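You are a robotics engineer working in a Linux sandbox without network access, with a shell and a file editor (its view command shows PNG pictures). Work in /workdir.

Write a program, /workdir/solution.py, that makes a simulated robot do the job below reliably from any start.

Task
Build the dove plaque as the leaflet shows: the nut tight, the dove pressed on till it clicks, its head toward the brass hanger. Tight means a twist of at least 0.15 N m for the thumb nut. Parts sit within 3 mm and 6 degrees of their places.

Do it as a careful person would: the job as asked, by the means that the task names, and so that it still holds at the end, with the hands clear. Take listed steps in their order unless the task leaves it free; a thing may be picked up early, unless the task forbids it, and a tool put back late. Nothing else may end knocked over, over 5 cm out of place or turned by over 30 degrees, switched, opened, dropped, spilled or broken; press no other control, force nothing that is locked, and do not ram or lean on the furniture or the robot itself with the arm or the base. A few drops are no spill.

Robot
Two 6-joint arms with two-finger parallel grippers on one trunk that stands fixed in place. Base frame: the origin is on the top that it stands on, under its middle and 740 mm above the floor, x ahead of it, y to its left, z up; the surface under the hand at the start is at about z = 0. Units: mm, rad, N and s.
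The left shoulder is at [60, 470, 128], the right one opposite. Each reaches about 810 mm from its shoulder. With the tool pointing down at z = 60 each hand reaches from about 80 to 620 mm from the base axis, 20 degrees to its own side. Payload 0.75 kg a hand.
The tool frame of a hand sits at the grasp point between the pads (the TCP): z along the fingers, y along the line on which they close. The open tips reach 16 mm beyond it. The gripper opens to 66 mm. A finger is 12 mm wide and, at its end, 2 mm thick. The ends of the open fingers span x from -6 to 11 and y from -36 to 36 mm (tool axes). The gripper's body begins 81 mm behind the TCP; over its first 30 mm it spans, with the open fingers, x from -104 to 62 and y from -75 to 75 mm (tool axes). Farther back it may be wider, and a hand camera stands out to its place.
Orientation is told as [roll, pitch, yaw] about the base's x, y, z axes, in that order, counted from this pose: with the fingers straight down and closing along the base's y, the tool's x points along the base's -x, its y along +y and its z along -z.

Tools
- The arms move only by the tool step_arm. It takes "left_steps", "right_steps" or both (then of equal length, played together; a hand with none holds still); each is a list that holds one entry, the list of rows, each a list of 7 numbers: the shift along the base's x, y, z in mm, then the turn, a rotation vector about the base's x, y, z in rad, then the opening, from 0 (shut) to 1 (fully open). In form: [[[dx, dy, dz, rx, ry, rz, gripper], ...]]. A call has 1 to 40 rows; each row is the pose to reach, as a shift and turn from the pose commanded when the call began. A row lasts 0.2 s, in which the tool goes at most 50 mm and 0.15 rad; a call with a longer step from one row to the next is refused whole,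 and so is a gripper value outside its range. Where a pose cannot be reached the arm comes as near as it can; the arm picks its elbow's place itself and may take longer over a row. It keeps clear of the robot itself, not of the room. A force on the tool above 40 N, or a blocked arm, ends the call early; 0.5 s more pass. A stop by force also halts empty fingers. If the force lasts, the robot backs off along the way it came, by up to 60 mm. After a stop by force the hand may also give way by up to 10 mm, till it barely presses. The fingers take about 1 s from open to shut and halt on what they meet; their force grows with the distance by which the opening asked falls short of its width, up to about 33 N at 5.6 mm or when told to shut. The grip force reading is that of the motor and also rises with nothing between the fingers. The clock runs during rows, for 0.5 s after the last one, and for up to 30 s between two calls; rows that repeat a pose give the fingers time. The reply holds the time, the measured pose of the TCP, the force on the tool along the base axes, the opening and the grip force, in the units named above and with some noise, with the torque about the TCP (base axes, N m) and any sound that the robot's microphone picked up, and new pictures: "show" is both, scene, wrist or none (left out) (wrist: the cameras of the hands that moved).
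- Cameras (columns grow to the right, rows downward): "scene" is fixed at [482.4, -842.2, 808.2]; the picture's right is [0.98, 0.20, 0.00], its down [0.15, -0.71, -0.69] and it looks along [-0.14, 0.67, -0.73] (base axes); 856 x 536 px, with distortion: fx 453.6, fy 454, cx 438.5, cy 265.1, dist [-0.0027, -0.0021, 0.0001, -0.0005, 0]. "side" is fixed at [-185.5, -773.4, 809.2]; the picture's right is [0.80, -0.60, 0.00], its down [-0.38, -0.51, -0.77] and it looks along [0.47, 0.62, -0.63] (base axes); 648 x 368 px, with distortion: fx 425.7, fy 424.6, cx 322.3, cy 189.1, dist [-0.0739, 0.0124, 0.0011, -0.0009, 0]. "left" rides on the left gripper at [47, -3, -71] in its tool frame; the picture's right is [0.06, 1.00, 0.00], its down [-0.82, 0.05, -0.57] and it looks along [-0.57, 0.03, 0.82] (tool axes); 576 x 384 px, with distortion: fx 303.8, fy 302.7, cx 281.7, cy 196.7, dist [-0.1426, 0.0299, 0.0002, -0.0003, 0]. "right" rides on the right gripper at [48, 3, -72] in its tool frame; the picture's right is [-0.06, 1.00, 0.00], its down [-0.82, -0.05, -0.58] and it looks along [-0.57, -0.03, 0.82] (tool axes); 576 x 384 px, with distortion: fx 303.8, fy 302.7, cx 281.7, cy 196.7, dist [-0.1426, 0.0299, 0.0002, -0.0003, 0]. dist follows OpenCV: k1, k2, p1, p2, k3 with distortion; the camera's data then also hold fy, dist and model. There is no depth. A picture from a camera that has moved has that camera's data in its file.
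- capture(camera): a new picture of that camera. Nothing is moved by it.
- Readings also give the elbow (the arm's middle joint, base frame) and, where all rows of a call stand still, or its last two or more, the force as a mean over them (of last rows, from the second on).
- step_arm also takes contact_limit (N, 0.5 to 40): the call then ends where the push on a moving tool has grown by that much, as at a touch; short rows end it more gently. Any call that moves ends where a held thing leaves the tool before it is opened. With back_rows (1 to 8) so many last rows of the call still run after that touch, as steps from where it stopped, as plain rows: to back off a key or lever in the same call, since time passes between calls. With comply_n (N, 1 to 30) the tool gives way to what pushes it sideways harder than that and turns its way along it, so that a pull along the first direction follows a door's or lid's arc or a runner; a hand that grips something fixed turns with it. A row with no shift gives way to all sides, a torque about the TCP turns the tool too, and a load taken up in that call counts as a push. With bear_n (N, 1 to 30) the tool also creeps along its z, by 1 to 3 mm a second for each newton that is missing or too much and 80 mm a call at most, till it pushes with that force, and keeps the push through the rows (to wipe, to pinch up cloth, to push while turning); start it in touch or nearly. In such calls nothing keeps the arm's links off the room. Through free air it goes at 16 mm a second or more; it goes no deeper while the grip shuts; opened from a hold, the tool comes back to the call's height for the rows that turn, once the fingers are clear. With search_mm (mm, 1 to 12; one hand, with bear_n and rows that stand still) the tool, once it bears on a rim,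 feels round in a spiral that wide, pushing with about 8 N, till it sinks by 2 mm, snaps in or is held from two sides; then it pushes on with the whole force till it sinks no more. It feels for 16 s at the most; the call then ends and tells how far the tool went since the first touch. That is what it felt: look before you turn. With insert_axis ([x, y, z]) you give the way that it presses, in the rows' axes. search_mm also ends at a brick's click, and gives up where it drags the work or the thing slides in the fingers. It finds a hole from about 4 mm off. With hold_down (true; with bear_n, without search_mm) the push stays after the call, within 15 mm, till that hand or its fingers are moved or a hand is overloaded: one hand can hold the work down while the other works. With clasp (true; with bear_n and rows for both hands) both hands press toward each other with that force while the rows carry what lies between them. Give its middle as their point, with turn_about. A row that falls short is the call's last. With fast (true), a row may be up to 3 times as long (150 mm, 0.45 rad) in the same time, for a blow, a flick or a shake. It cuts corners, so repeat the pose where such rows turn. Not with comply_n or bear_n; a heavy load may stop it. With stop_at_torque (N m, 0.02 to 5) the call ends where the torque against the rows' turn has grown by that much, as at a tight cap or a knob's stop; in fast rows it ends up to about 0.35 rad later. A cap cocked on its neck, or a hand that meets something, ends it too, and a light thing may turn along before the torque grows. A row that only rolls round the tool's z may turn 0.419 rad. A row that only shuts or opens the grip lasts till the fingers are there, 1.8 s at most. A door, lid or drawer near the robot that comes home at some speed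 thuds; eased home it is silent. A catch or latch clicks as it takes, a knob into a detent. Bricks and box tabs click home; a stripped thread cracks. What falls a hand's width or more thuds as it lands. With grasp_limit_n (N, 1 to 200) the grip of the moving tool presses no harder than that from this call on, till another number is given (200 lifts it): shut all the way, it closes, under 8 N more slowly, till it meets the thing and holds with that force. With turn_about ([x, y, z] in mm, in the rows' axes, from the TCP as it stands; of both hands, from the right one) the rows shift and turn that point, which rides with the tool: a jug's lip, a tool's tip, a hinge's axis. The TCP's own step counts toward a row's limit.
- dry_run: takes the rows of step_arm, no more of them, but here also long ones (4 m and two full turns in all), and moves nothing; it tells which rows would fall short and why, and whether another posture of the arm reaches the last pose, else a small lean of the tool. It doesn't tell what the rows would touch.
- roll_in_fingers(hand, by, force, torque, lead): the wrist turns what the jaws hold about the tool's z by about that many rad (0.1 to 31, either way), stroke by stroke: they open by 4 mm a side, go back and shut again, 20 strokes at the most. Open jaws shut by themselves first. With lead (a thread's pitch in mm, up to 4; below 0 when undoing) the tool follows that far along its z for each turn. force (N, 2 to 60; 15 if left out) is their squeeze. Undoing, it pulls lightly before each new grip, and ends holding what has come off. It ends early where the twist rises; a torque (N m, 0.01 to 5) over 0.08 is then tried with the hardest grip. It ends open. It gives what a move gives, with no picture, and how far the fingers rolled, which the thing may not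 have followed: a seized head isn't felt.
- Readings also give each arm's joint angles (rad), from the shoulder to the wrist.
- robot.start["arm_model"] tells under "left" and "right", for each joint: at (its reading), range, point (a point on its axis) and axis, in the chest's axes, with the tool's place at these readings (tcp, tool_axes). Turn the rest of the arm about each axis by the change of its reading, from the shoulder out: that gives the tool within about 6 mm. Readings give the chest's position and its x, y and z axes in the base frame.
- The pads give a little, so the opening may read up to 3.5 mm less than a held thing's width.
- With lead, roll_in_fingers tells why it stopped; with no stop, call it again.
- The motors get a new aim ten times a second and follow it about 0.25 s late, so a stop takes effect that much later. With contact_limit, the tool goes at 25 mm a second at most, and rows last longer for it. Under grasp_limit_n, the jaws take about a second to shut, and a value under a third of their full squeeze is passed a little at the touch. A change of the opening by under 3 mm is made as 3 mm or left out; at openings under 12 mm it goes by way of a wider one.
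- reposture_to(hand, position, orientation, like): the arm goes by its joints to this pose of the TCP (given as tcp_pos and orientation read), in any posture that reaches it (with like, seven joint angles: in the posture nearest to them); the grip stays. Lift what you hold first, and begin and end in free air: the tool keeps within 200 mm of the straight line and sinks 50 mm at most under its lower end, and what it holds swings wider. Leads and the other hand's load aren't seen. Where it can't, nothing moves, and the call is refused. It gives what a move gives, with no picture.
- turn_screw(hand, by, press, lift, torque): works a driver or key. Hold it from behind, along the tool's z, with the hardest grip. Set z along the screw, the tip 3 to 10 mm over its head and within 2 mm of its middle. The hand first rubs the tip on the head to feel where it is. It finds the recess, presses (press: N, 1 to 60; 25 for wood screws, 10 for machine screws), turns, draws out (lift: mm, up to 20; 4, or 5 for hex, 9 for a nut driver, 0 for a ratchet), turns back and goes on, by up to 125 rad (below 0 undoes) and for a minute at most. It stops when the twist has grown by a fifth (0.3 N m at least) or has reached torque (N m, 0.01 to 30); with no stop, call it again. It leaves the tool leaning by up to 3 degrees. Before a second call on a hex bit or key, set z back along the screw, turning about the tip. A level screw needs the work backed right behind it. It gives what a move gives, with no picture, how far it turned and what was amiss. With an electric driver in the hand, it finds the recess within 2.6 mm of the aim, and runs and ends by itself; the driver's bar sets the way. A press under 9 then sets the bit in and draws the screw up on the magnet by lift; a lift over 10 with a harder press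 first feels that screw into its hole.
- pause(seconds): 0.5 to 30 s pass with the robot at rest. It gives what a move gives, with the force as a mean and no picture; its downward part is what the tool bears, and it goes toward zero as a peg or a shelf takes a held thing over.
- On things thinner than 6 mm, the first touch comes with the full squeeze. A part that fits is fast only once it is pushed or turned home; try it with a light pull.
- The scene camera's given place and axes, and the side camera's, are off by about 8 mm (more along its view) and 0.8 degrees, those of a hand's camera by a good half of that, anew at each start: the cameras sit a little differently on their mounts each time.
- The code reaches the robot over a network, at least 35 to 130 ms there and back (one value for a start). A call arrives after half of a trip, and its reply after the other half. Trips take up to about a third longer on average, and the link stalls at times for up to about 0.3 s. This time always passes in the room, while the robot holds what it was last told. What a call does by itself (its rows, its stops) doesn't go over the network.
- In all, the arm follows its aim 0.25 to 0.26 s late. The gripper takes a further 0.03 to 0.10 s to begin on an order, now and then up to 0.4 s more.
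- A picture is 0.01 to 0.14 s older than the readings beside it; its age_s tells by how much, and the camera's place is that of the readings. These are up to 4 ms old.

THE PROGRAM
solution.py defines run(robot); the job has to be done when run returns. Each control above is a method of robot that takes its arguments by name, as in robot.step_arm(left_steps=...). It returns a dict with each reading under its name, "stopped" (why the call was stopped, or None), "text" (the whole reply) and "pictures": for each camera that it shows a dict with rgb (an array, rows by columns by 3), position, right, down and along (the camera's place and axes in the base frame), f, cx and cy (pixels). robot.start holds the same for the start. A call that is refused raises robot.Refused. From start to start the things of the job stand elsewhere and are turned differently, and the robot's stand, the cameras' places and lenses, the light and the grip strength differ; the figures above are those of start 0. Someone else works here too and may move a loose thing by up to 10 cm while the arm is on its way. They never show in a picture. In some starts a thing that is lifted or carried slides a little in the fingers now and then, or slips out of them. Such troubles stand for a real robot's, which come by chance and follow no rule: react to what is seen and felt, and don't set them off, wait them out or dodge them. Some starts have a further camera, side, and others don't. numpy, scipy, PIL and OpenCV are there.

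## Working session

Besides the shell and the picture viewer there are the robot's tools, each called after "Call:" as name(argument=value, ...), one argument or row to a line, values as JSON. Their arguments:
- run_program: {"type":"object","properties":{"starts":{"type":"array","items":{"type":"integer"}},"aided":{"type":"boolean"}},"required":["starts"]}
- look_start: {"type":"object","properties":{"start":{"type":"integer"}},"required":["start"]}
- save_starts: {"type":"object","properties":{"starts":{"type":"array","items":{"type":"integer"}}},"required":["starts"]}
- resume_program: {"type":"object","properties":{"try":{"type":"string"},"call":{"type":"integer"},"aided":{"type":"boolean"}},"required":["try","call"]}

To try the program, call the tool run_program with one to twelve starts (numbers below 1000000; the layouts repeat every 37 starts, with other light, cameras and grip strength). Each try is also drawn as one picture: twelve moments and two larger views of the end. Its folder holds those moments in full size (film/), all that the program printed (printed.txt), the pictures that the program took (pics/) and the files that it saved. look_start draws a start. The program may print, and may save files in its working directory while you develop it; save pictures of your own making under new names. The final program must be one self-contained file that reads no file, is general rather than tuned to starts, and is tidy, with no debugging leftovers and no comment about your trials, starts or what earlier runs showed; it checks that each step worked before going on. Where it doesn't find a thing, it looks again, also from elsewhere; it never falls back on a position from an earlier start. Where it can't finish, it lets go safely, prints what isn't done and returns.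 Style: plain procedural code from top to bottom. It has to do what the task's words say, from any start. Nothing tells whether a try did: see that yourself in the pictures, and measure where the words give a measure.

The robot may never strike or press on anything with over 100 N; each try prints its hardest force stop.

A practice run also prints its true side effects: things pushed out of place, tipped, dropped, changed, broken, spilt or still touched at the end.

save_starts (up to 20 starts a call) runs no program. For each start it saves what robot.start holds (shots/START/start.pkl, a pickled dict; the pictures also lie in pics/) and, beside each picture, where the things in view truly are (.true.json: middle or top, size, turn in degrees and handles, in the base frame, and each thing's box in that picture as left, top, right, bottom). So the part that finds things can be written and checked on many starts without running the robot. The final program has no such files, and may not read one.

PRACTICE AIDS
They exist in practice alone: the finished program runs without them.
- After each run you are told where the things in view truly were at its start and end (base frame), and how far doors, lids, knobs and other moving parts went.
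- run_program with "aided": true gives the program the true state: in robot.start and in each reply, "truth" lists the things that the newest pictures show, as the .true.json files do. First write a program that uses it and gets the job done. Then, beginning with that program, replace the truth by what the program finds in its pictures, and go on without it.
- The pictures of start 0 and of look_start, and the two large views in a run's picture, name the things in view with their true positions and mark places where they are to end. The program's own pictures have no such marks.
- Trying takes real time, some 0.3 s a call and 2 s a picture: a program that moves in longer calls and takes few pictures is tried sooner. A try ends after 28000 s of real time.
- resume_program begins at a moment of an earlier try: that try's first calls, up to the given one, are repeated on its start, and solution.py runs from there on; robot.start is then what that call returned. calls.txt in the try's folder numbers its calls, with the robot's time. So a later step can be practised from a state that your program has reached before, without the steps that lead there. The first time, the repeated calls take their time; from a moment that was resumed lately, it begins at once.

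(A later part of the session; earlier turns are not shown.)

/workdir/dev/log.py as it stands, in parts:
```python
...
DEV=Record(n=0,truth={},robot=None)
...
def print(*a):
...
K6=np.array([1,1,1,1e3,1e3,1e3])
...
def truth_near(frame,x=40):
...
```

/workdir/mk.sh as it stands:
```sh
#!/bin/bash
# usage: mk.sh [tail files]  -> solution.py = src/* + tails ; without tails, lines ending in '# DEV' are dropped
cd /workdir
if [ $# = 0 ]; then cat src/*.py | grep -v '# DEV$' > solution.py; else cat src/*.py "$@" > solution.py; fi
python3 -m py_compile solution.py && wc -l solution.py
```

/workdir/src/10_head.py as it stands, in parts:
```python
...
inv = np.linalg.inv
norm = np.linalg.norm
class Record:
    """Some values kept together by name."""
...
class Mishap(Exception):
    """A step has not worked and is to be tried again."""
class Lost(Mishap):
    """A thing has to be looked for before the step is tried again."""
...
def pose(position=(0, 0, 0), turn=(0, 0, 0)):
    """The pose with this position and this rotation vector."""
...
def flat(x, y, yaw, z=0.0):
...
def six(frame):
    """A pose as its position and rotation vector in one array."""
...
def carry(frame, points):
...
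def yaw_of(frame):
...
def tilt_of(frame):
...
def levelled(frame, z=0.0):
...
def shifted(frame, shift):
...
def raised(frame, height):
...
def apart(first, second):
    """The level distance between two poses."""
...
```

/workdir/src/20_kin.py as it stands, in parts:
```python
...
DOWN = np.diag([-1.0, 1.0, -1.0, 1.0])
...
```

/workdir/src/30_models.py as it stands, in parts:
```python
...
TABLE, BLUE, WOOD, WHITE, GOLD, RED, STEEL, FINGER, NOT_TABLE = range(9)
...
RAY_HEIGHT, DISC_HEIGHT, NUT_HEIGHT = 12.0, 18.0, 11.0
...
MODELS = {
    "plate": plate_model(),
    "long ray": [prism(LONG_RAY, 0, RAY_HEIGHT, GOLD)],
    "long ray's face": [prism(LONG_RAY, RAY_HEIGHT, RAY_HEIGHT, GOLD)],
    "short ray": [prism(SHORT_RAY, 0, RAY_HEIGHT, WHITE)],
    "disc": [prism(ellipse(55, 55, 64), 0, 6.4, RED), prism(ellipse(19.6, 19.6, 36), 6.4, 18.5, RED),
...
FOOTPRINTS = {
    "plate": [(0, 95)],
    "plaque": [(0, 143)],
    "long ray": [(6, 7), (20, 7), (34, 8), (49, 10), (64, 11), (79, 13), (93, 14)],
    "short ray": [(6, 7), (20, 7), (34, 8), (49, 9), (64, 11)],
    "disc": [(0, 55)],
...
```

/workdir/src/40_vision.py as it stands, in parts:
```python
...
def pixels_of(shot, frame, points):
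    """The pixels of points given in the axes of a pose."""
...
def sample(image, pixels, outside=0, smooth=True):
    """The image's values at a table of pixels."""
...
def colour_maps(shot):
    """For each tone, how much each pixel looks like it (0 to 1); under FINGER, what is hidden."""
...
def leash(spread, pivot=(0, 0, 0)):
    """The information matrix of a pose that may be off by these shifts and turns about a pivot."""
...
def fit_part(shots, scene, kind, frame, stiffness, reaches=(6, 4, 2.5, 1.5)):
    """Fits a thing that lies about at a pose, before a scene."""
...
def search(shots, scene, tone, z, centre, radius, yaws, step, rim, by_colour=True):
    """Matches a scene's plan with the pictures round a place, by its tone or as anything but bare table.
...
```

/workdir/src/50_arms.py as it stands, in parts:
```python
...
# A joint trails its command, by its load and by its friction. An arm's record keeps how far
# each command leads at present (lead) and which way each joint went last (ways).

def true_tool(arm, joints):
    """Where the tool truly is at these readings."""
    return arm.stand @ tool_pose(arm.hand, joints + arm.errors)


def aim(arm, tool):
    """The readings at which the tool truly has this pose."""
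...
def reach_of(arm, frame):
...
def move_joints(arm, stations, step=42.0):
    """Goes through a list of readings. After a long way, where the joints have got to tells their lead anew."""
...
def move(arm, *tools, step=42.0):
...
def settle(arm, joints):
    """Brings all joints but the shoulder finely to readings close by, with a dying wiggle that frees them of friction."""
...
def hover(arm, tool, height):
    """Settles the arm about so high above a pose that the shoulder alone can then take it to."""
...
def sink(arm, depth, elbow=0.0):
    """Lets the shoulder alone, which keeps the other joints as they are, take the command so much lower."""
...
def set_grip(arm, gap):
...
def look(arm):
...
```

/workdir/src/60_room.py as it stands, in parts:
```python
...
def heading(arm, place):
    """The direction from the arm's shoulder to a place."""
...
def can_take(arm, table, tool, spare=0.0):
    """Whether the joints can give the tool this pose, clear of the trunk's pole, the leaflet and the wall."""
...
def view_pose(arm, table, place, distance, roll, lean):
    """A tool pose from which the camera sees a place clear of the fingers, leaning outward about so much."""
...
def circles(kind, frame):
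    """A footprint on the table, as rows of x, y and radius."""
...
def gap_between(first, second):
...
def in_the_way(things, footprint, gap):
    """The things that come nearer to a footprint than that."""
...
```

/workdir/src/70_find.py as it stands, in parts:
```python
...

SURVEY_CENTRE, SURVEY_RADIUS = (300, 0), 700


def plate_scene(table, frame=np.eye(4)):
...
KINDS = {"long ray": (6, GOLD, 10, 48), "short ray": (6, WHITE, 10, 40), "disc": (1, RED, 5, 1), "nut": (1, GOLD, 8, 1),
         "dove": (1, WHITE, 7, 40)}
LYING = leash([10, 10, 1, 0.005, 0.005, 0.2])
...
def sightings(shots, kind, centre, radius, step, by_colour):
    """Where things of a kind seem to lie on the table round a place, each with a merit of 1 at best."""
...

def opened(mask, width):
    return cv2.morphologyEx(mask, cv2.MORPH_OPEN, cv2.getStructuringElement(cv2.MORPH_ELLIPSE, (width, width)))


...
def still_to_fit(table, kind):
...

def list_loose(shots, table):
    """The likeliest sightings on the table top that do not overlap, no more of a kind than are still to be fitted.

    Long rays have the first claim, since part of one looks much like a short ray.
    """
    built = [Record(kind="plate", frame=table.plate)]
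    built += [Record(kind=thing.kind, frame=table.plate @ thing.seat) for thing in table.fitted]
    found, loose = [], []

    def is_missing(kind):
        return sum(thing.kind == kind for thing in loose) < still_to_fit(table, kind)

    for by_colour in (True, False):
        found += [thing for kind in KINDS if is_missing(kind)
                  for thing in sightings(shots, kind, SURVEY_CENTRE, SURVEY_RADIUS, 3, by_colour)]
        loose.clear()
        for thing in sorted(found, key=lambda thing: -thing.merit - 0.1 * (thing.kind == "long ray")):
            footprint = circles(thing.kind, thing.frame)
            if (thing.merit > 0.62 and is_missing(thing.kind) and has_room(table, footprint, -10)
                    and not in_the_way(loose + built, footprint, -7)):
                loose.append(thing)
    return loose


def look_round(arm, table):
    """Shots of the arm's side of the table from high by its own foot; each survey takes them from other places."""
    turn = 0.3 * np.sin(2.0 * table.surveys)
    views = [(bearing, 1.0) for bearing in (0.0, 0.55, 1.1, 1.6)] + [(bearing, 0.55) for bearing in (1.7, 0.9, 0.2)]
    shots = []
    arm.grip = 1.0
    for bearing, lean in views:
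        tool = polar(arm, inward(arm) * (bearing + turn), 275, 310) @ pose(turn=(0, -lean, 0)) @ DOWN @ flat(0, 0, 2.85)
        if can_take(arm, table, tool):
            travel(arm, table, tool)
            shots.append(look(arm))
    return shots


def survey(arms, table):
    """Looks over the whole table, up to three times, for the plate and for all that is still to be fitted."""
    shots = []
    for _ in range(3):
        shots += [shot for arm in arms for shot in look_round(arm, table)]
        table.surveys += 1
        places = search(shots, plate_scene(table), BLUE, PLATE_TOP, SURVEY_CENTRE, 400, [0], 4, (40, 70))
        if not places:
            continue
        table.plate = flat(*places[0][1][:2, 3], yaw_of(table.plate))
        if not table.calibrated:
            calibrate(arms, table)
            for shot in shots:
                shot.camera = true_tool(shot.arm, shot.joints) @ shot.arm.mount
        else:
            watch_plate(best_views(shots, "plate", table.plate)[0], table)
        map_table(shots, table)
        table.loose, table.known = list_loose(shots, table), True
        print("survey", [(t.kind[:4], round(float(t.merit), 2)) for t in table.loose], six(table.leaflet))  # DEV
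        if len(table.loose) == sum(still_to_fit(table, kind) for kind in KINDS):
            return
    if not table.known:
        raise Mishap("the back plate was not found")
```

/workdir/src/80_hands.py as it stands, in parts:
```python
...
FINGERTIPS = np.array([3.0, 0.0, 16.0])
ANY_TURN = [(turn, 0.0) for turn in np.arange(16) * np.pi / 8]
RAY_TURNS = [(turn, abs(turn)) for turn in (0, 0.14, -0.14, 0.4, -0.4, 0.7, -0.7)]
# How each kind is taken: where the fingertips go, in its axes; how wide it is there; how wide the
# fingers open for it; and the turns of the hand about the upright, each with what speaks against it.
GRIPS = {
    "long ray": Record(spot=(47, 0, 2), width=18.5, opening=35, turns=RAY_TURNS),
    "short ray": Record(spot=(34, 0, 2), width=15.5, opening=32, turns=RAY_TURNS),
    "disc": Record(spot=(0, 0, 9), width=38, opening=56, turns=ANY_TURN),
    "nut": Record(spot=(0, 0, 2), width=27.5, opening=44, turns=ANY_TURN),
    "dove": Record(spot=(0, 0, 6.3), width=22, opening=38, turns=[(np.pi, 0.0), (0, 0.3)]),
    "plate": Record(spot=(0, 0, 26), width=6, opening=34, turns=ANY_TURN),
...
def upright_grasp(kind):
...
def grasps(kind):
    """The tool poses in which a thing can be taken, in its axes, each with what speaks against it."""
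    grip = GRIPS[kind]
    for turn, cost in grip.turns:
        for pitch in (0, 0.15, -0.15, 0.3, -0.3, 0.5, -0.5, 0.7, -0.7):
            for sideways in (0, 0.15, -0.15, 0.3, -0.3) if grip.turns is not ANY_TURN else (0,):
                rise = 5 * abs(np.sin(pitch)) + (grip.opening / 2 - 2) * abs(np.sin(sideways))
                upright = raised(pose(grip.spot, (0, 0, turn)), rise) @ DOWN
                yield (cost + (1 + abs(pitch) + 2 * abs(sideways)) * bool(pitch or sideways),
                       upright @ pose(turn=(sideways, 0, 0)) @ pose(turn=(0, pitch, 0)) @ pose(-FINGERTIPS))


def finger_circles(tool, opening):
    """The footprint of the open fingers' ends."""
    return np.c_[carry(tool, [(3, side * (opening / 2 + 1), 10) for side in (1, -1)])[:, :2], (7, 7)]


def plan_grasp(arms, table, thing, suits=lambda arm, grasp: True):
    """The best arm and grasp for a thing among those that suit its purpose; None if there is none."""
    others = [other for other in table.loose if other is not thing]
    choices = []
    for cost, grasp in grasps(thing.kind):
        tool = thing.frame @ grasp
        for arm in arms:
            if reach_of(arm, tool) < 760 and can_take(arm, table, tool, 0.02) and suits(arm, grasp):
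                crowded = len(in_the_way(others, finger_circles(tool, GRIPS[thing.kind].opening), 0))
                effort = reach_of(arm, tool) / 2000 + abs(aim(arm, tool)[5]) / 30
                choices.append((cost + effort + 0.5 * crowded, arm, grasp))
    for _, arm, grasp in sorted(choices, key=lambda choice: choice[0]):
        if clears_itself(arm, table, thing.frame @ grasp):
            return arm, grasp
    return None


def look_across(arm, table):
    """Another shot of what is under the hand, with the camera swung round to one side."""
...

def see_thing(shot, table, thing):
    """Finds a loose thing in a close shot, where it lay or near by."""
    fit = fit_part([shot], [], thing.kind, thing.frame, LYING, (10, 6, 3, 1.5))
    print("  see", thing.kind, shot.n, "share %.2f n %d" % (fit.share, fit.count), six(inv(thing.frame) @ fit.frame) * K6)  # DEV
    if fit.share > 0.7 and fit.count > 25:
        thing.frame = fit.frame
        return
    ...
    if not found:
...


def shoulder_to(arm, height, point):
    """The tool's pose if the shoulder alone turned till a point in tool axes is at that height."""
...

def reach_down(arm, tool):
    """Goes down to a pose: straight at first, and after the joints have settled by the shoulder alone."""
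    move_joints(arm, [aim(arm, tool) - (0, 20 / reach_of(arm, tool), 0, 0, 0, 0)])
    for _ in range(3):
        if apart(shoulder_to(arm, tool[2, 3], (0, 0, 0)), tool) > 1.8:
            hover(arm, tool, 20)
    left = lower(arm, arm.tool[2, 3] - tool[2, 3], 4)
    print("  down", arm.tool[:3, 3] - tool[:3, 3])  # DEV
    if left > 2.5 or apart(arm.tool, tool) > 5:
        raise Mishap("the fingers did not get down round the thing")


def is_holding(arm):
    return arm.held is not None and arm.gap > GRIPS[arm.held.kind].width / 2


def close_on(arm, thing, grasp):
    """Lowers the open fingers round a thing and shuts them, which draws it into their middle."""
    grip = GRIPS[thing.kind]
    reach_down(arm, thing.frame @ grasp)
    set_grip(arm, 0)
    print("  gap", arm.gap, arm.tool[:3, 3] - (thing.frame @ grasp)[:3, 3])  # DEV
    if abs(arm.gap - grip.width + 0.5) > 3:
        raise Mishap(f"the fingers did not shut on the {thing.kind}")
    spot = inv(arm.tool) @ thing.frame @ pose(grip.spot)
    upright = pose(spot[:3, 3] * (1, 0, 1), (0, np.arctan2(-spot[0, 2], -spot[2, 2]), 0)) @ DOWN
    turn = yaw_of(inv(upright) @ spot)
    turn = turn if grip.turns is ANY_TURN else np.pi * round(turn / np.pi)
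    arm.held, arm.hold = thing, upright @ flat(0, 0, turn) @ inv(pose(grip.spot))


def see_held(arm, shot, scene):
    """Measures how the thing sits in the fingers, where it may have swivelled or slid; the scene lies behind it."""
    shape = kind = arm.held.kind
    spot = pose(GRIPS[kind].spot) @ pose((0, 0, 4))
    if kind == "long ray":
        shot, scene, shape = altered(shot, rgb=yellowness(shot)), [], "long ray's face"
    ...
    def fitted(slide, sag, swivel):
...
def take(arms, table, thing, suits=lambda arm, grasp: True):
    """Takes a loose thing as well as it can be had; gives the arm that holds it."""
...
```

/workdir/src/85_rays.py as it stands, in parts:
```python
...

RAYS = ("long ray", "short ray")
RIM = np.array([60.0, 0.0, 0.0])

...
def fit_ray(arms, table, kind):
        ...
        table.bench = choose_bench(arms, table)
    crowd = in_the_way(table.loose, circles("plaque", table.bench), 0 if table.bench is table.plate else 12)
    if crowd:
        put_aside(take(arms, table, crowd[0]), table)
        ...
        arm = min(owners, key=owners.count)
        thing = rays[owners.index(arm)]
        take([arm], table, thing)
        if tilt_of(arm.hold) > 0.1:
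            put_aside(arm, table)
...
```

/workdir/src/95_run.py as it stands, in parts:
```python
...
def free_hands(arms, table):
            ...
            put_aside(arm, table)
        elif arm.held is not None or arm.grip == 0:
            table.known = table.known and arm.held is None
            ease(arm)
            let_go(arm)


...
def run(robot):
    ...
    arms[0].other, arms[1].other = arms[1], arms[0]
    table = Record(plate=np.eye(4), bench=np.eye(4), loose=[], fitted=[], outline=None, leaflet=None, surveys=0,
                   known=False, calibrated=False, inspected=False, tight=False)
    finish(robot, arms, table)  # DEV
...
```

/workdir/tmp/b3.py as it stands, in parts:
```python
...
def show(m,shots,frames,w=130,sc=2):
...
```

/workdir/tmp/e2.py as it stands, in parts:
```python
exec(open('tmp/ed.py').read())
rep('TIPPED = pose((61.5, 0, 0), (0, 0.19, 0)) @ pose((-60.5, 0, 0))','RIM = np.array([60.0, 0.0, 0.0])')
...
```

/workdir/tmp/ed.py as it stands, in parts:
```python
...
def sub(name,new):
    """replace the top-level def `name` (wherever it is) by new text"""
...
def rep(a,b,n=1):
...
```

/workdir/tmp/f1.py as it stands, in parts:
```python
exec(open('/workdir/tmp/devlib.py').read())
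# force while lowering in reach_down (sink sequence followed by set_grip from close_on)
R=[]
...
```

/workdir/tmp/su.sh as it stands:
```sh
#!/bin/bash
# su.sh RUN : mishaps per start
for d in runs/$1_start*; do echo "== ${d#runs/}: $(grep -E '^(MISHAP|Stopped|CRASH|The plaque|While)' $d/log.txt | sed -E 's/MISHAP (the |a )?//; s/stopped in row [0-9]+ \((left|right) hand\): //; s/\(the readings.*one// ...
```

```bash
cd /workdir && cat > tmp/e3.py <<'EOF'
exec(open('tmp/ed.py').read())
sub('lower','''
def bearing_down(arm):
    return arm.reply[arm.hand + "_contact_force"][2]


def lower(arm, depth, nudges):
    """Sinks the tool so far unless it is blocked, with at most so many nudges more where it falls short.

    Tells how much of the way is left.
    """
    goal = arm.tool[2, 3] - depth
    if depth > 10:
        sink(arm, depth - 6)
    if arm.tool[2, 3] > goal + 0.5 and bearing_down(arm) < BLOCKED:
        sink(arm, min(arm.tool[2, 3] - goal, 10))
    for _ in range(nudges):
        if arm.tool[2, 3] > goal + 0.8 and bearing_down(arm) < BLOCKED:
            sink(arm, 0.0035 * reach_of(arm, arm.tool))
    return arm.tool[2, 3] - goal
''')
rep('''(lead) and which way each joint went last (ways).

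''','''(lead) and which way each joint went last (ways).

BLOCKED = 13.0


''')
sub('reach_down','''
def reach_down(arm, tool):
    """Goes down to a pose, after the joints have settled by the shoulder alone, but straight where its arc is too flat."""
    if reach_of(arm, tool) < 260:
        move(arm, raised(tool, 20))
        if apart(arm.tool, tool) > 1.5:
            settle(arm, aim(arm, raised(tool, arm.tool[2, 3] - tool[2, 3])))
        move(arm, raised(tool, 6), step=6)
    else:
        move_joints(arm, [aim(arm, tool) - (0, 20 / reach_of(arm, tool), 0, 0, 0, 0)])
        for _ in range(3):
            if apart(shoulder_to(arm, tool[2, 3], (0, 0, 0)), tool) > 1.5:
                hover(arm, tool, 20)
    left = lower(arm, arm.tool[2, 3] - tool[2, 3], 4)
    print("  down", arm.tool[:3, 3] - tool[:3, 3], "reach %.0f" % reach_of(arm, tool), bearing_down(arm))  # DEV
    if left > 2.5 or apart(arm.tool, tool) > 6:
        raise Lost("the fingers did not get down round the thing")
''')
rep('''RAY_TURNS = [(turn, abs(turn)) for turn in (0, 0.14, -0.14, 0.4, -0.4, 0.7, -0.7)]
# How each kind is taken: where the fingertips go, in its axes; how wide it is there; how wide the
# fingers open for it; and the turns of the hand about the upright, each with what speaks against it.''',
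'''RAY_TURNS = [(turn, 0, abs(turn)) for turn in (0, 0.14, -0.14, 0.4, -0.4, 0.7, -0.7)]
RAY_TURNS += [(0, 25, 1.2), (0, -25, 1.2), (np.pi, 0, 1.2), (np.pi, 25, 1.4), (np.pi, -25, 1.4)]
# How each kind is taken: where the fingertips go, in its axes; how wide it is there; how wide the fingers
# open for it; and the hand's turns about the upright, each with a shift along the thing and what speaks against it.''')
rep("ANY_TURN = [(turn, 0.0) for","ANY_TURN = [(turn, 0, 0.0) for")
rep("turns=[(np.pi, 0.0), (0, 0.3)]","turns=[(np.pi, 0, 0.0), (0, 0, 0.3)]")
rep("for turn, cost in grip.turns:","for turn, along, cost in grip.turns:")
rep("upright = raised(pose(grip.spot, (0, 0, turn)), rise) @ DOWN","upright = shifted(pose(grip.spot, (0, 0, turn)), (along, 0, rise)) @ DOWN")
sub('finger_circles','''
def crowding(table, thing, tool):
    """By how much other loose things reach into the room that the fingers need beside a thing."""
    places = [(3, side * (GRIPS[thing.kind].width / 2 + 4), 10) for side in (1, -1)]
    fingers = np.c_[carry(tool, places)[:, :2], (5, 5)]
    return -min([0] + [gap_between(fingers, circles(other.kind, other.frame)) for other in table.loose
                       if other is not thing and height_of(other) > height_of(thing) - 5])
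''')
rep('''    others = [other for other in table.loose if other is not thing]
    choices = []''','''    choices = []''')
rep('''                crowded = len(in_the_way(others, finger_circles(tool, GRIPS[thing.kind].opening), 0))
''','')
rep("cost + effort + 0.5 * crowded","cost + effort + 0.35 * crowding(table, thing, tool)")
rep('''    "long ray": [(6, 7), (20, 7), (34, 8), (49, 10), (64, 11), (79, 13), (93, 14)],
    "short ray": [(6, 7), (20, 7), (34, 8), (49, 9), (64, 11)],''','''    "long ray": [(x, max(6.5, 5 + x / 11)) for x in range(5, 94, 8)],
    "short ray": [(x, max(6.5, 5 + x / 11)) for x in np.linspace(5, 65, 9)],''')
rep('''def opened(mask, width):''','''def middle_of(kind):
    return np.array([np.mean(FOOTPRINTS[kind], axis=0)[0], 0, 0])


def height_of(thing):
    return carry(thing.frame, middle_of(thing.kind))[2]


def fit_askew(shots, kind, frame):
    """Fits a thing that the first shot shows about at a pose, but that may lie on others or, if a ray, on its edge."""
    middle = middle_of(kind) + (0, 0, KINDS[kind][2])
    sight = shots[0].camera[:3, 3] - carry(frame, middle)
    guesses = [shifted(frame, sight / sight[2] * (z - frame[2, 3])) for z in (0, 10, 20)]
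    if kind in RAYS:
        guesses += [levelled(guesses[1]) @ pose((0, 6 * side, 6.4), (0, -0.07, 0)) @ pose(turn=(side * np.pi / 2, 0, 0))
                    for side in (1, -1)]
    fit = max((fit_part(shots, [], kind, guess, leash([4, 4, 4, 0.05, 0.1, 0.1], middle), (12, 8, 5, 3, 1.5))
               for guess in guesses), key=lambda fit: fit.share * min(fit.count, 60))
    print("  askew", kind, shots[0].n, "share %.2f n %d tilt %.2f" % (fit.share, fit.count, tilt_of(fit.frame)), carry(fit.frame, middle_of(kind) + (0, 0, 6)), truth_near(fit.frame))  # DEV
    if tilt_of(fit.frame) > 1.2:
        fit.frame = levelled(fit.frame @ pose((0, 0, RAY_HEIGHT / 2)))
    return Record(kind=kind, frame=fit.frame, merit=fit.share * (fit.count > 30))


def find_stray(shots, kind, centre, known):
    """Seeks a thing in any posture round a place, in close shots from several sides; None if only known ones show."""
    _, tone, z, turns = KINDS[kind]
    yaws = np.arange(turns) * 2 * np.pi / turns
    middle = pose(middle_of(kind))

    def is_new(frame):
        return all(apart(frame @ middle, thing.frame @ middle) > 15 or abs(np.sin(yaw_of(inv(frame) @ thing.frame))) > 0.25
                   and kind in RAYS for thing in known if thing.kind == kind)

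    for by_colour in (True, False):
        places = search(shots[:1], [(MODELS[kind], np.eye(4))], tone, z + 10, centre, 140, yaws, 2, (3, 12), by_colour)
        frames = [raised(frame, 10) for score, frame in places if score > 0.3 and is_new(frame)]
        found = [thing for thing in (fit_askew(shots, kind, frame) for frame in frames[:4])
                 if thing.merit > 0.6 and height_of(thing) > -5 and is_new(thing.frame)]
        if found:
            return max(found, key=lambda thing: thing.merit)
    return None


def opened(mask, width):''')
rep('RAYS = ("long ray", "short ray")\n','')
rep("SURVEY_CENTRE, SURVEY_RADIUS = (300, 0), 700\n","SURVEY_CENTRE, SURVEY_RADIUS = (300, 0), 700\nRAYS = (\"long ray\", \"short ray\")\n")
rep('''def list_loose(shots, table):''','''def on_plate(table):
    return [Record(kind=thing.kind, frame=table.plate @ thing.seat) for thing in table.fitted]


def missing(table, loose):
    """The kinds of which fewer are loose than are still to be fitted."""
    return [kind for kind in KINDS if sum(thing.kind == kind for thing in loose) < still_to_fit(table, kind)]


def list_loose(shots, table):''')
rep('''    built = [Record(kind="plate", frame=table.plate)]
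    built += [Record(kind=thing.kind, frame=table.plate @ thing.seat) for thing in table.fitted]
    found, loose = [], []

    def is_missing(kind):
        return sum(thing.kind == kind for thing in loose) < still_to_fit(table, kind)

    for by_colour in (True, False):
        found += [thing for kind in KINDS if is_missing(kind)
                  for thing in sightings(shots, kind, SURVEY_CENTRE, SURVEY_RADIUS, 3, by_colour)]
        loose.clear()''','''    built = [Record(kind="plate", frame=table.plate)] + on_plate(table)
    found, loose = [], []
    for by_colour in (True, False):
        found += [thing for kind in missing(table, loose)
                  for thing in sightings(shots, kind, SURVEY_CENTRE, SURVEY_RADIUS, 3, by_colour)]
        loose = []''')
rep("thing.merit > 0.62 and is_missing(thing.kind) and","thing.merit > 0.62 and thing.kind in missing(table, loose) and")
rep('''def survey(arms, table):''','''def look_closely(arms, table, place):
    """Seeks what is missing round a place, where it may have fallen onto other things."""
    arm = min(arms, key=lambda arm: reach_of(arm, place))
    shots = []
    for roll_angle in (-1.8, 0, 1.8):
        tool = view_pose(arm, table, levelled(place)[:3, 3], 300, roll_angle, 0)
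        if tool is not None:
            travel(arm, table, tool)
            shots.append(look(arm))
    for first in range(len(shots)):
        for kind in missing(table, table.loose):
            stray = find_stray(shots[first:] + shots[:first], kind, place[:2, 3], table.loose + on_plate(table))
            table.loose += [stray] if stray else []


def survey(arms, table):''')
rep('''    shots = []
    for _ in range(3):
        shots += [shot for arm''','''    shots, searched = [], []
    for _ in range(3):
        shots += [shot for arm''')
rep('''        if len(table.loose) == sum(still_to_fit(table, kind) for kind in KINDS):
            return
''','''        for place in [table.last_seen, table.plate] + [thing.frame for thing in table.loose if searched]:
            if missing(table, table.loose) and place is not None and all(apart(place, other) > 80 for other in searched):
                look_closely(arms, table, place)
                searched.append(place)
        if not missing(table, table.loose):
            return
''')
rep("outline=None, leaflet=None, surveys=0,\n                   known","outline=None, leaflet=None, last_seen=None,\n                   surveys=0, known")
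sub('see_thing','''
def see_thing(arm, table, thing):
    """Finds a loose thing from close above, where it lay or near by; gives the shot."""
    shot = look(arm)
    fit = fit_part([shot], [], thing.kind, thing.frame, LYING, (10, 6, 3, 1.5))
    print("  see", thing.kind, shot.n, "share %.2f n %d" % (fit.share, fit.count), six(inv(thing.frame) @ fit.frame) * K6)  # DEV
    if fit.share > 0.8 and fit.count > 25 and height_of(thing) < 3:
        thing.frame = fit.frame
        return shot
    shots = [shot, look_across(arm, table)]
    seen = fit_askew(shots, thing.kind, thing.frame)
    if seen.merit < 0.7:
        known = [other for other in table.loose + on_plate(table) if other is not thing]
        seen = find_stray(shots, thing.kind, carry(thing.frame, middle_of(thing.kind))[:2], known) or seen
    if seen.merit < 0.6:
        raise Lost(f"the {thing.kind} is not where it was")
    thing.frame = seen.frame if height_of(seen) > 3 else levelled(seen.frame)
    return shot
''')
rep("    guesses = [shifted(frame, sight / sight[2] * (z - frame[2, 3])) for z in (0, 10, 20)]","    guesses = [shifted(frame, sight / sight[2] * (z - carry(frame, middle_of(kind))[2])) for z in (0, 10, 20)]")
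sub('close_on','''
def close_on(arm, thing, grasp):
    """Lowers the open fingers round a thing and shuts them, which draws it into their middle.

    A ray that stands on its edge is noted as held half turned over, so that it falls flat when it is laid down.
    """
    grip = GRIPS[thing.kind]
    reach_down(arm, thing.frame @ grasp)
    set_grip(arm, 0)
    print("  gap", arm.gap, arm.tool[:3, 3] - (thing.frame @ grasp)[:3, 3])  # DEV
    if abs(arm.gap - grip.width + 0.5) > (8 if thing.kind in RAYS else 3):
        raise Lost(f"the fingers did not shut on the {thing.kind}")
    spot = inv(arm.tool) @ thing.frame @ pose(grip.spot)
    upright = pose(spot[:3, 3] * (1, 0, 1), (0, np.arctan2(-spot[0, 2], -spot[2, 2]), 0)) @ DOWN
    turn = yaw_of(inv(upright) @ spot)
    turn = turn if grip.turns is ANY_TURN else np.pi * round(turn / np.pi)
    arm.held, arm.hold = thing, upright @ flat(0, 0, turn) @ inv(pose(grip.spot))
    if thing.kind in RAYS and arm.gap < RAY_HEIGHT + 0.8 and grasp[0, 3] > grip.spot[0] - 12:
        arm.hold = arm.hold @ pose(turn=(0.75, 0, 0)) @ pose((0, 0, -8))
''')
sub('pick','''
def between_neighbours(shot, thing, grasp):
    """Shifts a grasp and sets its opening so that each finger comes down where the shot shows bare table."""
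    grip = GRIPS[thing.kind]
    skew = abs(np.sin(yaw_of(grasp))) if thing.kind in RAYS else 0
    usual, distances = grip.opening / 2 + 9 * skew, np.arange(0, 40, 0.5)
    allowed = (distances > grip.width / 2 - 3) & (distances < usual + 4)
    places = []
    for side in (1, -1):
        tips = [[(x, side * (distance + 1), 6) for x in range(-3, 12, 2)] for distance in distances]
        taken = sample(colour_maps(shot)[NOT_TABLE], pixels_of(shot, thing.frame @ grasp, tips)).max(axis=1)
        cost = np.minimum(gaussian_filter1d(taken, 5), 0.6) + 0.01 * abs(distances - usual)
        places.append(distances[allowed][cost[allowed].argmin()])
    print("  fingers", places)  # DEV
    return grasp @ pose((0, (places[0] - places[1]) / 2, 0)), sum(places)


def pick(arm, table, thing, grasp):
    """Looks at a loose thing from above and takes it."""
    planned = table.last_seen = thing.frame
    arm.grip = 1.0
    travel(arm, table, thing.frame @ grasp, above=80)
    shot = see_thing(arm, table, thing)
    if GRIPS[thing.kind].turns is ANY_TURN:
        thing.frame = thing.frame @ flat(0, 0, yaw_of(inv(thing.frame) @ planned))
    change = six(inv(planned) @ thing.frame)
    if norm(change[:3]) > 20 or norm(change[3:]) > 0.3 or not can_take(arm, table, thing.frame @ grasp):
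        raise Mishap(f"the {thing.kind} lies otherwise than was thought")
    grasp, opening = between_neighbours(shot, thing, grasp)
    arm.grip = min(1.0, opening / 66)
    if abs(arm.joints[5] - shot.joints[5]) > 0.1:
        travel(arm, table, thing.frame @ grasp, above=80)
    close_on(arm, thing, grasp)
''')
rep('''    crowd = in_the_way(table.loose, circles("plaque", table.bench), 0 if table.bench is table.plate else 12)
''','''    crowd = [thing for thing in table.loose if height_of(thing) > 3]
    crowd += in_the_way(table.loose, circles("plaque", table.bench), 0 if table.bench is table.plate else 12)
''')
rep('''        thing = rays[owners.index(arm)]
        take([arm], table, thing)
        if tilt_of(arm.hold) > 0.1:''','''        thing = min((ray for ray, owner in zip(rays, owners) if owner is arm),
                    key=lambda ray: crowding(table, ray, ray.frame @ upright_grasp(kind)))
        take([arm], table, thing)
        awry = six(arm.hold @ upright_grasp(kind))
        if norm(awry[:3]) > 9 or norm(awry[3:]) > 0.1:''')
rep('''        elif arm.held is not None or arm.grip == 0:
            table.known = table.known and arm.held is None
''','''        elif arm.held is not None or arm.grip == 0:
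            if arm.held is not None:
                table.known, table.last_seen = False, pose((arm.tool[:3, 3] + arm.held.frame[:3, 3]) / 2)
''')
EOF
python3 tmp/e3.py && cat > dev/t_drop.py <<'EOF'

_rng=np.random.default_rng(5);_travel=travel;DEV.drops=0
def travel(arm,table,tool,above=0.0):
    if arm.held is not None and arm.held.kind in DROP_KINDS and arm.tool[2,3]<45 and apart(arm.tool,table.plate)>150 and DEV.drops<DROP_MAX and (int(abs(arm.tool[0,3])*1000)%100)<DROP_P:
        DEV.drops+=1;u=(int(abs(arm.tool[1,3])*1000)%100)/100
        others=[t for t in table.loose if t is not arm.held and reach_of(arm,t.frame)<560]
        if u<0.45 or not others: goal=carry(table.plate@flat(0,0,u*200),(40+150*u,0,0))
        else: t=min(others,key=lambda t:apart(t.frame,arm.tool));goal=carry(t.frame,middle_of(t.kind)+(0,40*(u-.7),0))
        there=pose((goal[0],goal[1],105),(0,0,heading(arm,goal)+4*((u*17)%1-.5)))@DOWN
        if can_take(arm,table,there,0.05):
            _travel(arm,table,there);set_grip(arm,40);set_grip(arm,0);arm.held.frame=levelled(there);print('DROP',goal)
            raise Mishap('test drop')
    _travel(arm,table,tool,above)
EOF
echo "DROP_KINDS=RAYS;DROP_MAX=5;DROP_P=45" > dev/t_dropcfg.py; ./mk.sh dev/log.py
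```

```text
2079 solution.py
```

Call:
run_program(
  starts=[2,3,4,17],
  aided=true,
)

```text
start 2: the program ran to its end; ended at 2077 s after 1216 calls; force stops 0; side effects: none; picture: runs/027_start2/film.png
truly, at the start (base frame, mm): back plate middle [348.0, -37.0, 31.0], turned -77.0 degrees; long ray middle [113.0, 28.0, 6.0], turned 133.0 degrees; long ray middle [196.0, 230.0, 6.0], turned -79.0 degrees; long ray middle [270.0, 400.0, 6.0], turned 151.0 degrees; long ray middle [299.0, 147.0, 6.0], turned -175.0 degrees; long ray middle [339.0, 221.0, 6.0], turned 18.0 degrees; long ray middle [372.0, 300.0, 6.0], turned 23.0 degrees; short ray middle [182.0, -69.0, 6.0], turned 146.0 degrees; short ray middle [338.0, -471.0, 6.0], turned -83.0 degrees; short ray middle [372.0, -216.0, 6.0], turned 18.0 degrees; short ray middle [301.0, -384.0, 6.0], turned 141.0 degrees; short ray middle [514.0, -163.0, 6.0], turned 125.0 degrees; short ray middle [493.0, -262.0, 6.0], turned -177.0 degrees; clamp disc middle [466.0, -459.0, 9.0], turned -103.0 degrees; thumb nut middle [274.0, -221.0, 6.0], turned -33.0 degrees; wooden dove middle [54.0, 299.0, 9.0], turned -126.0 degrees
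truly, at the end (base frame, mm): back plate middle [250.0, 4.0, 31.0], turned -105.0 degrees; long ray middle [207.0, -75.0, 15.0], turned -105.0 degrees; long ray middle [313.0, 33.0, 15.0], turned 16.0 degrees; long ray middle [251.0, 94.0, 15.0], turned 75.0 degrees; long ray middle [291.0, -52.0, 15.0], turned -45.0 degrees; long ray middle [144.0, -13.0, 15.0], turned -165.0 degrees; long ray middle [167.0, 72.0, 15.0], turned 134.0 degrees; short ray middle [279.0, 60.0, 15.0], turned 46.0 degrees; short ray middle [178.0, -41.0, 15.0], turned -136.0 degrees; short ray middle [159.0, 27.0, 15.0], turned 166.0 degrees; short ray middle [210.0, 79.0, 15.0], turned 105.0 degrees; short ray middle [248.0, -59.0, 15.0], turned -75.0 degrees; short ray middle [298.0, -8.0, 15.0], turned -14.0 degrees; clamp disc middle [228.0, 9.0, 30.0], turned -45.0 degrees; thumb nut middle [229.0, 9.0, 44.0], turned -37.0 degrees; wooden dove middle [227.0, 10.0, 62.0], turned -105.0 degrees

start 3: the program ran to its end; ended at 1659 s after 3584 calls; force stops 0; side effects: none; picture: runs/027_start3/film.png
truly, at the start (base frame, mm): back plate middle [371.0, -60.0, 31.0], turned -76.0 degrees; long ray middle [346.0, 133.0, 6.0], turned 5.0 degrees; long ray middle [126.0, 149.0, 6.0], turned -27.0 degrees; long ray middle [431.0, 95.0, 6.0], turned -164.0 degrees; long ray middle [163.0, -53.0, 6.0], turned -107.0 degrees; long ray middle [353.0, 192.0, 6.0], turned 10.0 degrees; long ray middle [300.0, 282.0, 6.0], turned -1.0 degrees; short ray middle [210.0, -216.0, 6.0], turned -58.0 degrees; short ray middle [421.0, -196.0, 6.0], turned 2.0 degrees; short ray middle [354.0, -498.0, 6.0], turned 137.0 degrees; short ray middle [181.0, -421.0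, 6.0], turned -94.0 degrees; short ray middle [282.0, -341.0, 6.0], turned -15.0 degrees; short ray middle [379.0, -336.0, 6.0], turned 83.0 degrees; clamp disc middle [661.0, -425.0, 9.0], turned 24.0 degrees; thumb nut middle [448.0, -448.0, 6.0], turned 8.0 degrees; wooden dove middle [103.0, 303.0, 9.0], turned -149.0 degrees
truly, at the end (base frame, mm): back plate middle [256.0, 0.0, 31.0], turned -104.0 degrees; long ray middle [255.0, 90.0, 15.0], turned 76.0 degrees; long ray middle [298.0, -54.0, 15.0], turned -44.0 degrees; long ray middle [318.0, 30.0, 15.0], turned 16.0 degrees; long ray middle [214.0, -79.0, 15.0], turned -103.0 degrees; long ray middle [151.0, -20.0, 15.0], turned -164.0 degrees; long ray middle [171.0, 65.0, 15.0], turned 137.0 degrees; short ray middle [214.0, 74.0, 15.0], turned 107.0 degrees; short ray middle [165.0, 22.0, 15.0], turned 166.0 degrees; short ray middle [184.0, -47.0, 15.0], turned -133.0 degrees; short ray middle [181.0, -421.0, 6.0], turned -94.0 degrees; short ray middle [304.0, -12.0, 15.0], turned -14.0 degrees; short ray middle [254.0, -63.0, 15.0], turned -74.0 degrees; clamp disc middle [661.0, -425.0, 9.0], turned 24.0 degrees; thumb nut middle [448.0, -448.0, 6.0], turned 8.0 degrees; wooden dove middle [103.0, 303.0, 9.0], turned -149.0 degrees

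start 4: the program ran to its end; ended at 2085 s after 1252 calls; force stops 0; side effects: none; picture: runs/027_start4/film.png
truly, at the start (base frame, mm): back plate middle [389.0, -55.0, 31.0], turned -100.0 degrees; long ray middle [308.0, 365.0, 6.0], turned -38.0 degrees; long ray middle [244.0, 132.0, 6.0], turned -46.0 degrees; long ray middle [147.0, 231.0, 6.0], turned -65.0 degrees; long ray middle [630.0, 184.0, 6.0], turned -100.0 degrees; long ray middle [419.0, 178.0, 6.0], turned -30.0 degrees; long ray middle [466.0, 268.0, 6.0], turned -30.0 degrees; short ray middle [247.0, -256.0, 6.0], turned -69.0 degrees; short ray middle [176.0, -61.0, 6.0], turned -17.0 degrees; short ray middle [121.0, -255.0, 6.0], turned -22.0 degrees; short ray middle [383.0, -255.0, 6.0], turned 123.0 degrees; short ray middle [464.0, -436.0, 6.0], turned -91.0 degrees; short ray middle [307.0, -173.0, 6.0], turned 171.0 degrees; clamp disc middle [366.0, -405.0, 9.0], turned -168.0 degrees; thumb nut middle [454.0, -295.0, 6.0], turned -161.0 degrees; wooden dove middle [495.0, 380.0, 9.0], turned -98.0 degrees
truly, at the end (base frame, mm): back plate middle [250.0, 4.0, 31.0], turned -101.0 degrees; long ray middle [212.0, -78.0, 15.0], turned -101.0 degrees; long ray middle [311.0, 36.0, 15.0], turned 19.0 degrees; long ray middle [295.0, -49.0, 15.0], turned -40.0 degrees; long ray middle [146.0, -21.0, 15.0], turned -161.0 degrees; long ray middle [162.0, 65.0, 15.0], turned 138.0 degrees; long ray middle [244.0, 94.0, 15.0], turned 79.0 degrees; short ray middle [182.0, -47.0, 15.0], turned -130.0 degrees; short ray middle [275.0, 63.0, 15.0], turned 50.0 degrees; short ray middle [252.0, -60.0, 15.0], turned -71.0 degrees; short ray middle [157.0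, 21.0, 15.0], turned 169.0 degrees; short ray middle [204.0, 75.0, 15.0], turned 109.0 degrees; short ray middle [299.0, -6.0, 15.0], turned -11.0 degrees; clamp disc middle [228.0, 8.0, 30.0], turned -117.0 degrees; thumb nut middle [228.0, 8.0, 44.0], turned -121.0 degrees; wooden dove middle [226.0, 8.0, 62.0], turned -102.0 degrees

start 17: the program ran to its end; ended at 2064 s after 1322 calls; force stops 0; side effects: none; picture: runs/027_start17/film.png
truly, at the start (base frame, mm): back plate middle [412.0, -1.0, 31.0], turned -99.0 degrees; long ray middle [280.0, 191.0, 6.0], turned 30.0 degrees; long ray middle [364.0, 283.0, 6.0], turned -8.0 degrees; long ray middle [220.0, 318.0, 6.0], turned 56.0 degrees; long ray middle [539.0, 144.0, 6.0], turned 18.0 degrees; long ray middle [401.0, 173.0, 6.0], turned -10.0 degrees; long ray middle [566.0, 233.0, 6.0], turned -1.0 degrees; short ray middle [359.0, -203.0, 6.0], turned 66.0 degrees; short ray middle [483.0, -151.0, 6.0], turned -164.0 degrees; short ray middle [227.0, -208.0, 6.0], turned 108.0 degrees; short ray middle [208.0, -451.0, 6.0], turned 82.0 degrees; short ray middle [197.0, 18.0, 6.0], turned 60.0 degrees; short ray middle [527.0, -533.0, 6.0], turned 18.0 degrees; clamp disc middle [329.0, -361.0, 9.0], turned -168.0 degrees; thumb nut middle [475.0, -256.0, 6.0], turned -46.0 degrees; wooden dove middle [541.0, 408.0, 9.0], turned -58.0 degrees
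truly, at the end (base frame, mm): back plate middle [241.0, 7.0, 31.0], turned -103.0 degrees; long ray middle [284.0, -47.0, 15.0], turned -43.0 degrees; long ray middle [156.0, 72.0, 15.0], turned 137.0 degrees; long ray middle [136.0, -13.0, 15.0], turned -163.0 degrees; long ray middle [241.0, 97.0, 15.0], turned 76.0 degrees; long ray middle [304.0, 38.0, 15.0], turned 17.0 degrees; long ray middle [200.0, -73.0, 15.0], turned -103.0 degrees; short ray middle [241.0, -56.0, 15.0], turned -73.0 degrees; short ray middle [149.0, 29.0, 15.0], turned 167.0 degrees; short ray middle [199.0, 81.0, 15.0], turned 107.0 degrees; short ray middle [269.0, 64.0, 15.0], turned 48.0 degrees; short ray middle [290.0, -4.0, 15.0], turned -13.0 degrees; short ray middle [171.0, -39.0, 15.0], turned -133.0 degrees; clamp disc middle [220.0, 12.0, 30.0], turned -119.0 degrees; thumb nut middle [220.0, 12.0, 44.0], turned -4.0 degrees; wooden dove middle [218.0, 13.0, 62.0], turned -103.0 degrees
```

```bash
cd /workdir; tmp/su.sh 027; tail -12 runs/027_start3/log.txt | cut -c1-200; cat > tmp/s2.py <<'EOF'
import re,sys,glob,numpy as np
np.set_printoptions(precision=2,suppress=True,linewidth=200)
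# s2.py GLOB: SLOT check stats
R=[]
for d in sorted(glob.glob('runs/'+sys.argv[1])):
    for m in re.finditer(r'SLOT (\d+) (\d+) (\d) share (\S+) n (\d+) \[([^\]]*)\](?: TRUE \S+\s+z (\S+) tilt (\d+))?',open(d+'/log.txt').read()):
        o=[float(x) for x in m[6].split()];r=[int(m[1])%2,int(m[3]),float(m[4]),o[0],o[1],o[2],o[4]*.0573,o[5]*.0573,float(m[8] or -1)];R.append(r)
        if .4<r[2]<.7 or (r[2]>.4 and (abs(r[6])>3 or r[8]>2)): print(d,m[1],m[2],np.array(r))
R=np.array(R)
for k in (1,0):
    for n in (2,4):
        x=R[(R[:,0]==k)&(R[:,1]==n)&(R[:,2]>.5)];print('long' if k else 'short',n,len(x),'share x y z pitch yaw true');print(' min',x[:,2:].min(0),'\n med',np.median(x[:,2:],0),'\n max',x[:,2:].max(0))
print('empty',R[R[:,2]<=.5,2].max())
EOF
python3 tmp/s2.py '027_*'
```

```text
== 027_start17: long notflat@185;long notflat@257;long notflat@311;long notflat@420;short did not go into its slot@735;The plaque is built.;
== 027_start2: fingers did not get down round the thing@84;long cannot be put in as it is held@163;long notflat@198;long did not go into its slot@274;long notflat@309;long did not go into its slot@473; held thing left the tool@519;long notflat@612;short did not go into its slot@818;disc did not go onto the bolt@968;The plaque is built.;
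== 027_start3: long notflat@170;long notflat@220;long did not go into its slot@324;long did not go into its slot@383;long notflat@420;long cannot be put in as it is held@478;long notflat@578;fingers did not shut on the short@732;short cannot be reached@1218;short cannot be reached@1612;short cannot be reached@2006;short cannot be reached@2400;short cannot be reached@2794;short cannot be reached@3188;short cannot be reached@3582;Stopped, because the short cannot be reached. ;
== 027_start4: long did not go into its slot@224;long notflat@263;long did not go into its slot@367;long did not go into its slot@464;long notflat@498;long notflat@548;long did not go into its slot@624;long notflat@684;short did not go into its slot@902;The plaque is built.;
MISHAP the short ray cannot be reached call 1612
CK 1612 11 t 1345.5
MISHAP the short ray cannot be reached call 2006
CK 2006 11 t 1345.5
MISHAP the short ray cannot be reached call 2400
CK 2400 11 t 1345.5
MISHAP the short ray cannot be reached call 2794
CK 2794 11 t 1345.5
MISHAP the short ray cannot be reached call 3188
CK 3188 11 t 1345.5
MISHAP the short ray cannot be reached call 3582
Stopped, because the short ray cannot be reached. Not done: 1 x short ray to be put on; 1 x disc to be put on; 1 x nut to be put on; 1 x dove to be put on; the nut to be tightened
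runs/027_start17 9 37 [ 1.    2.    0.95 -0.37 -0.49  0.03  3.5   0.65  1.  ]
runs/027_start17 5 43 [ 1.    2.    0.87  0.18 -0.61 -0.02  3.91  0.43  0.  ]
runs/027_start17 3 50 [ 1.    2.    0.94  1.32 -0.7  -0.25 11.   -0.46 11.  ]
runs/027_start17 7 64 [ 1.    2.    0.9  -0.43 -0.33  0.03  5.17  0.79  2.  ]
runs/027_start17 7 72 [ 1.    2.    0.88 -0.43 -0.39  0.03  5.34  0.42  2.  ]
runs/027_start17 7 80 [ 1.    2.    0.89 -0.37 -0.27  0.02  3.78  0.47  0.  ]
runs/027_start17 11 92 [ 1.    2.    0.91  1.28 -0.53 -0.26  9.65  0.03 11.  ]
runs/027_start17 5 107 [ 1.    4.    0.94  0.89  0.93 -0.08  9.97  0.21 11.  ]
runs/027_start17 9 107 [ 1.    4.    0.77  0.49  0.79 -0.13 10.95  0.25 11.  ]
runs/027_start17 4 177 [ 0.    4.    0.69 -0.22  0.31 -0.01 -0.53  0.06  0.  ]
runs/027_start17 11 177 [ 1.    4.    0.92  0.38 -1.18 -0.08 10.45 -0.41 11.  ]
runs/027_start17 11 187 [ 1.    2.    0.62 -0.16 -0.97 -0.01 -0.   -0.69  0.  ]
runs/027_start2 7 56 [ 1.    2.    0.9   0.01  2.06 -0.03  4.38  1.09  0.  ]
runs/027_start2 7 73 [ 1.    2.    0.86 -0.27  0.51 -0.    4.66 -0.68  0.  ]
runs/027_start2 5 93 [ 1.    2.    0.9   0.47 -0.29 -0.06  3.22  0.25  0.  ]
runs/027_start2 11 135 [ 1.    2.    0.81  0.77 -0.17 -0.16 11.08  0.12 11.  ]
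runs/027_start2 3 197 [ 1.    4.    0.69 -0.46 -0.16 -0.02 -0.03 -0.63  0.  ]
runs/027_start2 5 197 [ 1.    4.    0.63  0.11 -0.65 -0.02 -0.02 -0.2   0.  ]
runs/027_start2 9 197 [ 1.    4.    0.63 -0.35  0.19 -0.04 -0.17  0.13  0.  ]
runs/027_start3 5 44 [ 1.    2.    0.82 -0.08  0.22 -0.01  4.2   0.76  0.  ]
runs/027_start3 5 52 [ 1.    2.    0.91 -0.44  0.24  0.04  4.04  0.88  0.  ]
runs/027_start3 5 60 [ 1.    2.    0.89 -0.47 -0.06  0.05  3.88  0.58  0.  ]
runs/027_start3 7 84 [ 1.    2.    0.8  -1.05  0.25  0.08  7.48 -0.66 11.  ]
runs/027_start3 7 92 [ 1.    2.    0.87 -0.19  0.1   0.01  3.73  0.74  0.  ]
runs/027_start3 1 101 [ 1.    2.    0.93  0.34  0.41 -0.02  3.38 -0.39  0.  ]
runs/027_start3 11 113 [ 1.    2.    0.96 -1.4   0.54  0.1   7.9  -0.16 11.  ]
runs/027_start4 5 58 [ 1.    2.    0.84 -0.21 -0.38  0.02  4.13  0.82  0.  ]
runs/027_start4 1 81 [ 1.    2.    0.91  0.4  -0.19 -0.02  3.22 -0.92  0.  ]
runs/027_start4 7 97 [ 1.    2.    0.8  -0.29 -0.7   0.02  4.76  0.28  0.  ]
runs/027_start4 7 105 [ 1.    2.    0.71 -0.23  0.28  0.01  4.69  0.21  0.  ]
runs/027_start4 11 128 [ 1.    2.    0.89 -0.09  0.41  0.   10.17  0.37 11.  ]
runs/027_start4 3 192 [ 1.    4.    0.74  0.7   1.04 -0.05  3.03 -1.28  0.  ]
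runs/027_start4 4 192 [ 0.    4.    0.67 -0.32  1.06  0.01  0.43  0.38  0.  ]
runs/027_start4 8 192 [ 0.    4.    0.67 -0.33  1.32  0.04  0.28  1.09  0.  ]
long 2 42 share x y z pitch yaw true
 min [ 0.62 -1.4  -0.97 -0.26 -0.   -0.92  0.  ] 
 med [ 0.9  -0.23 -0.16 -0.02  3.3   0.19  0.  ] 
 max [ 0.99  1.32  2.06  0.1  11.08  1.09 11.  ]
long 4 54 share x y z pitch yaw true
 min [ 0.63 -1.21 -1.48 -0.13 -1.12 -1.28  0.  ] 
 med [ 0.9  -0.38 -0.03 -0.05  0.18 -0.14  0.  ] 
 max [ 0.97  0.89  1.04  0.06 10.95  2.03 11.  ]
short 2 23 share x y z pitch yaw true
 min [ 0.73 -0.59 -0.52 -0.04 -1.3  -0.42  0.  ] 
 med [ 0.94 -0.18  0.19  0.   -0.35  0.12  0.  ] 
 max [1.   1.18 1.17 0.03 0.67 1.02 0.  ]
short 4 24 share x y z pitch yaw true
 min [ 0.67 -0.59 -0.45 -0.08 -1.2  -0.69  0.  ] 
 med [ 0.8  -0.27  0.23 -0.01 -0.41  0.09  0.  ] 
 max [0.96 0.89 1.32 0.06 0.43 1.09 0.  ]
empty 0.24
```

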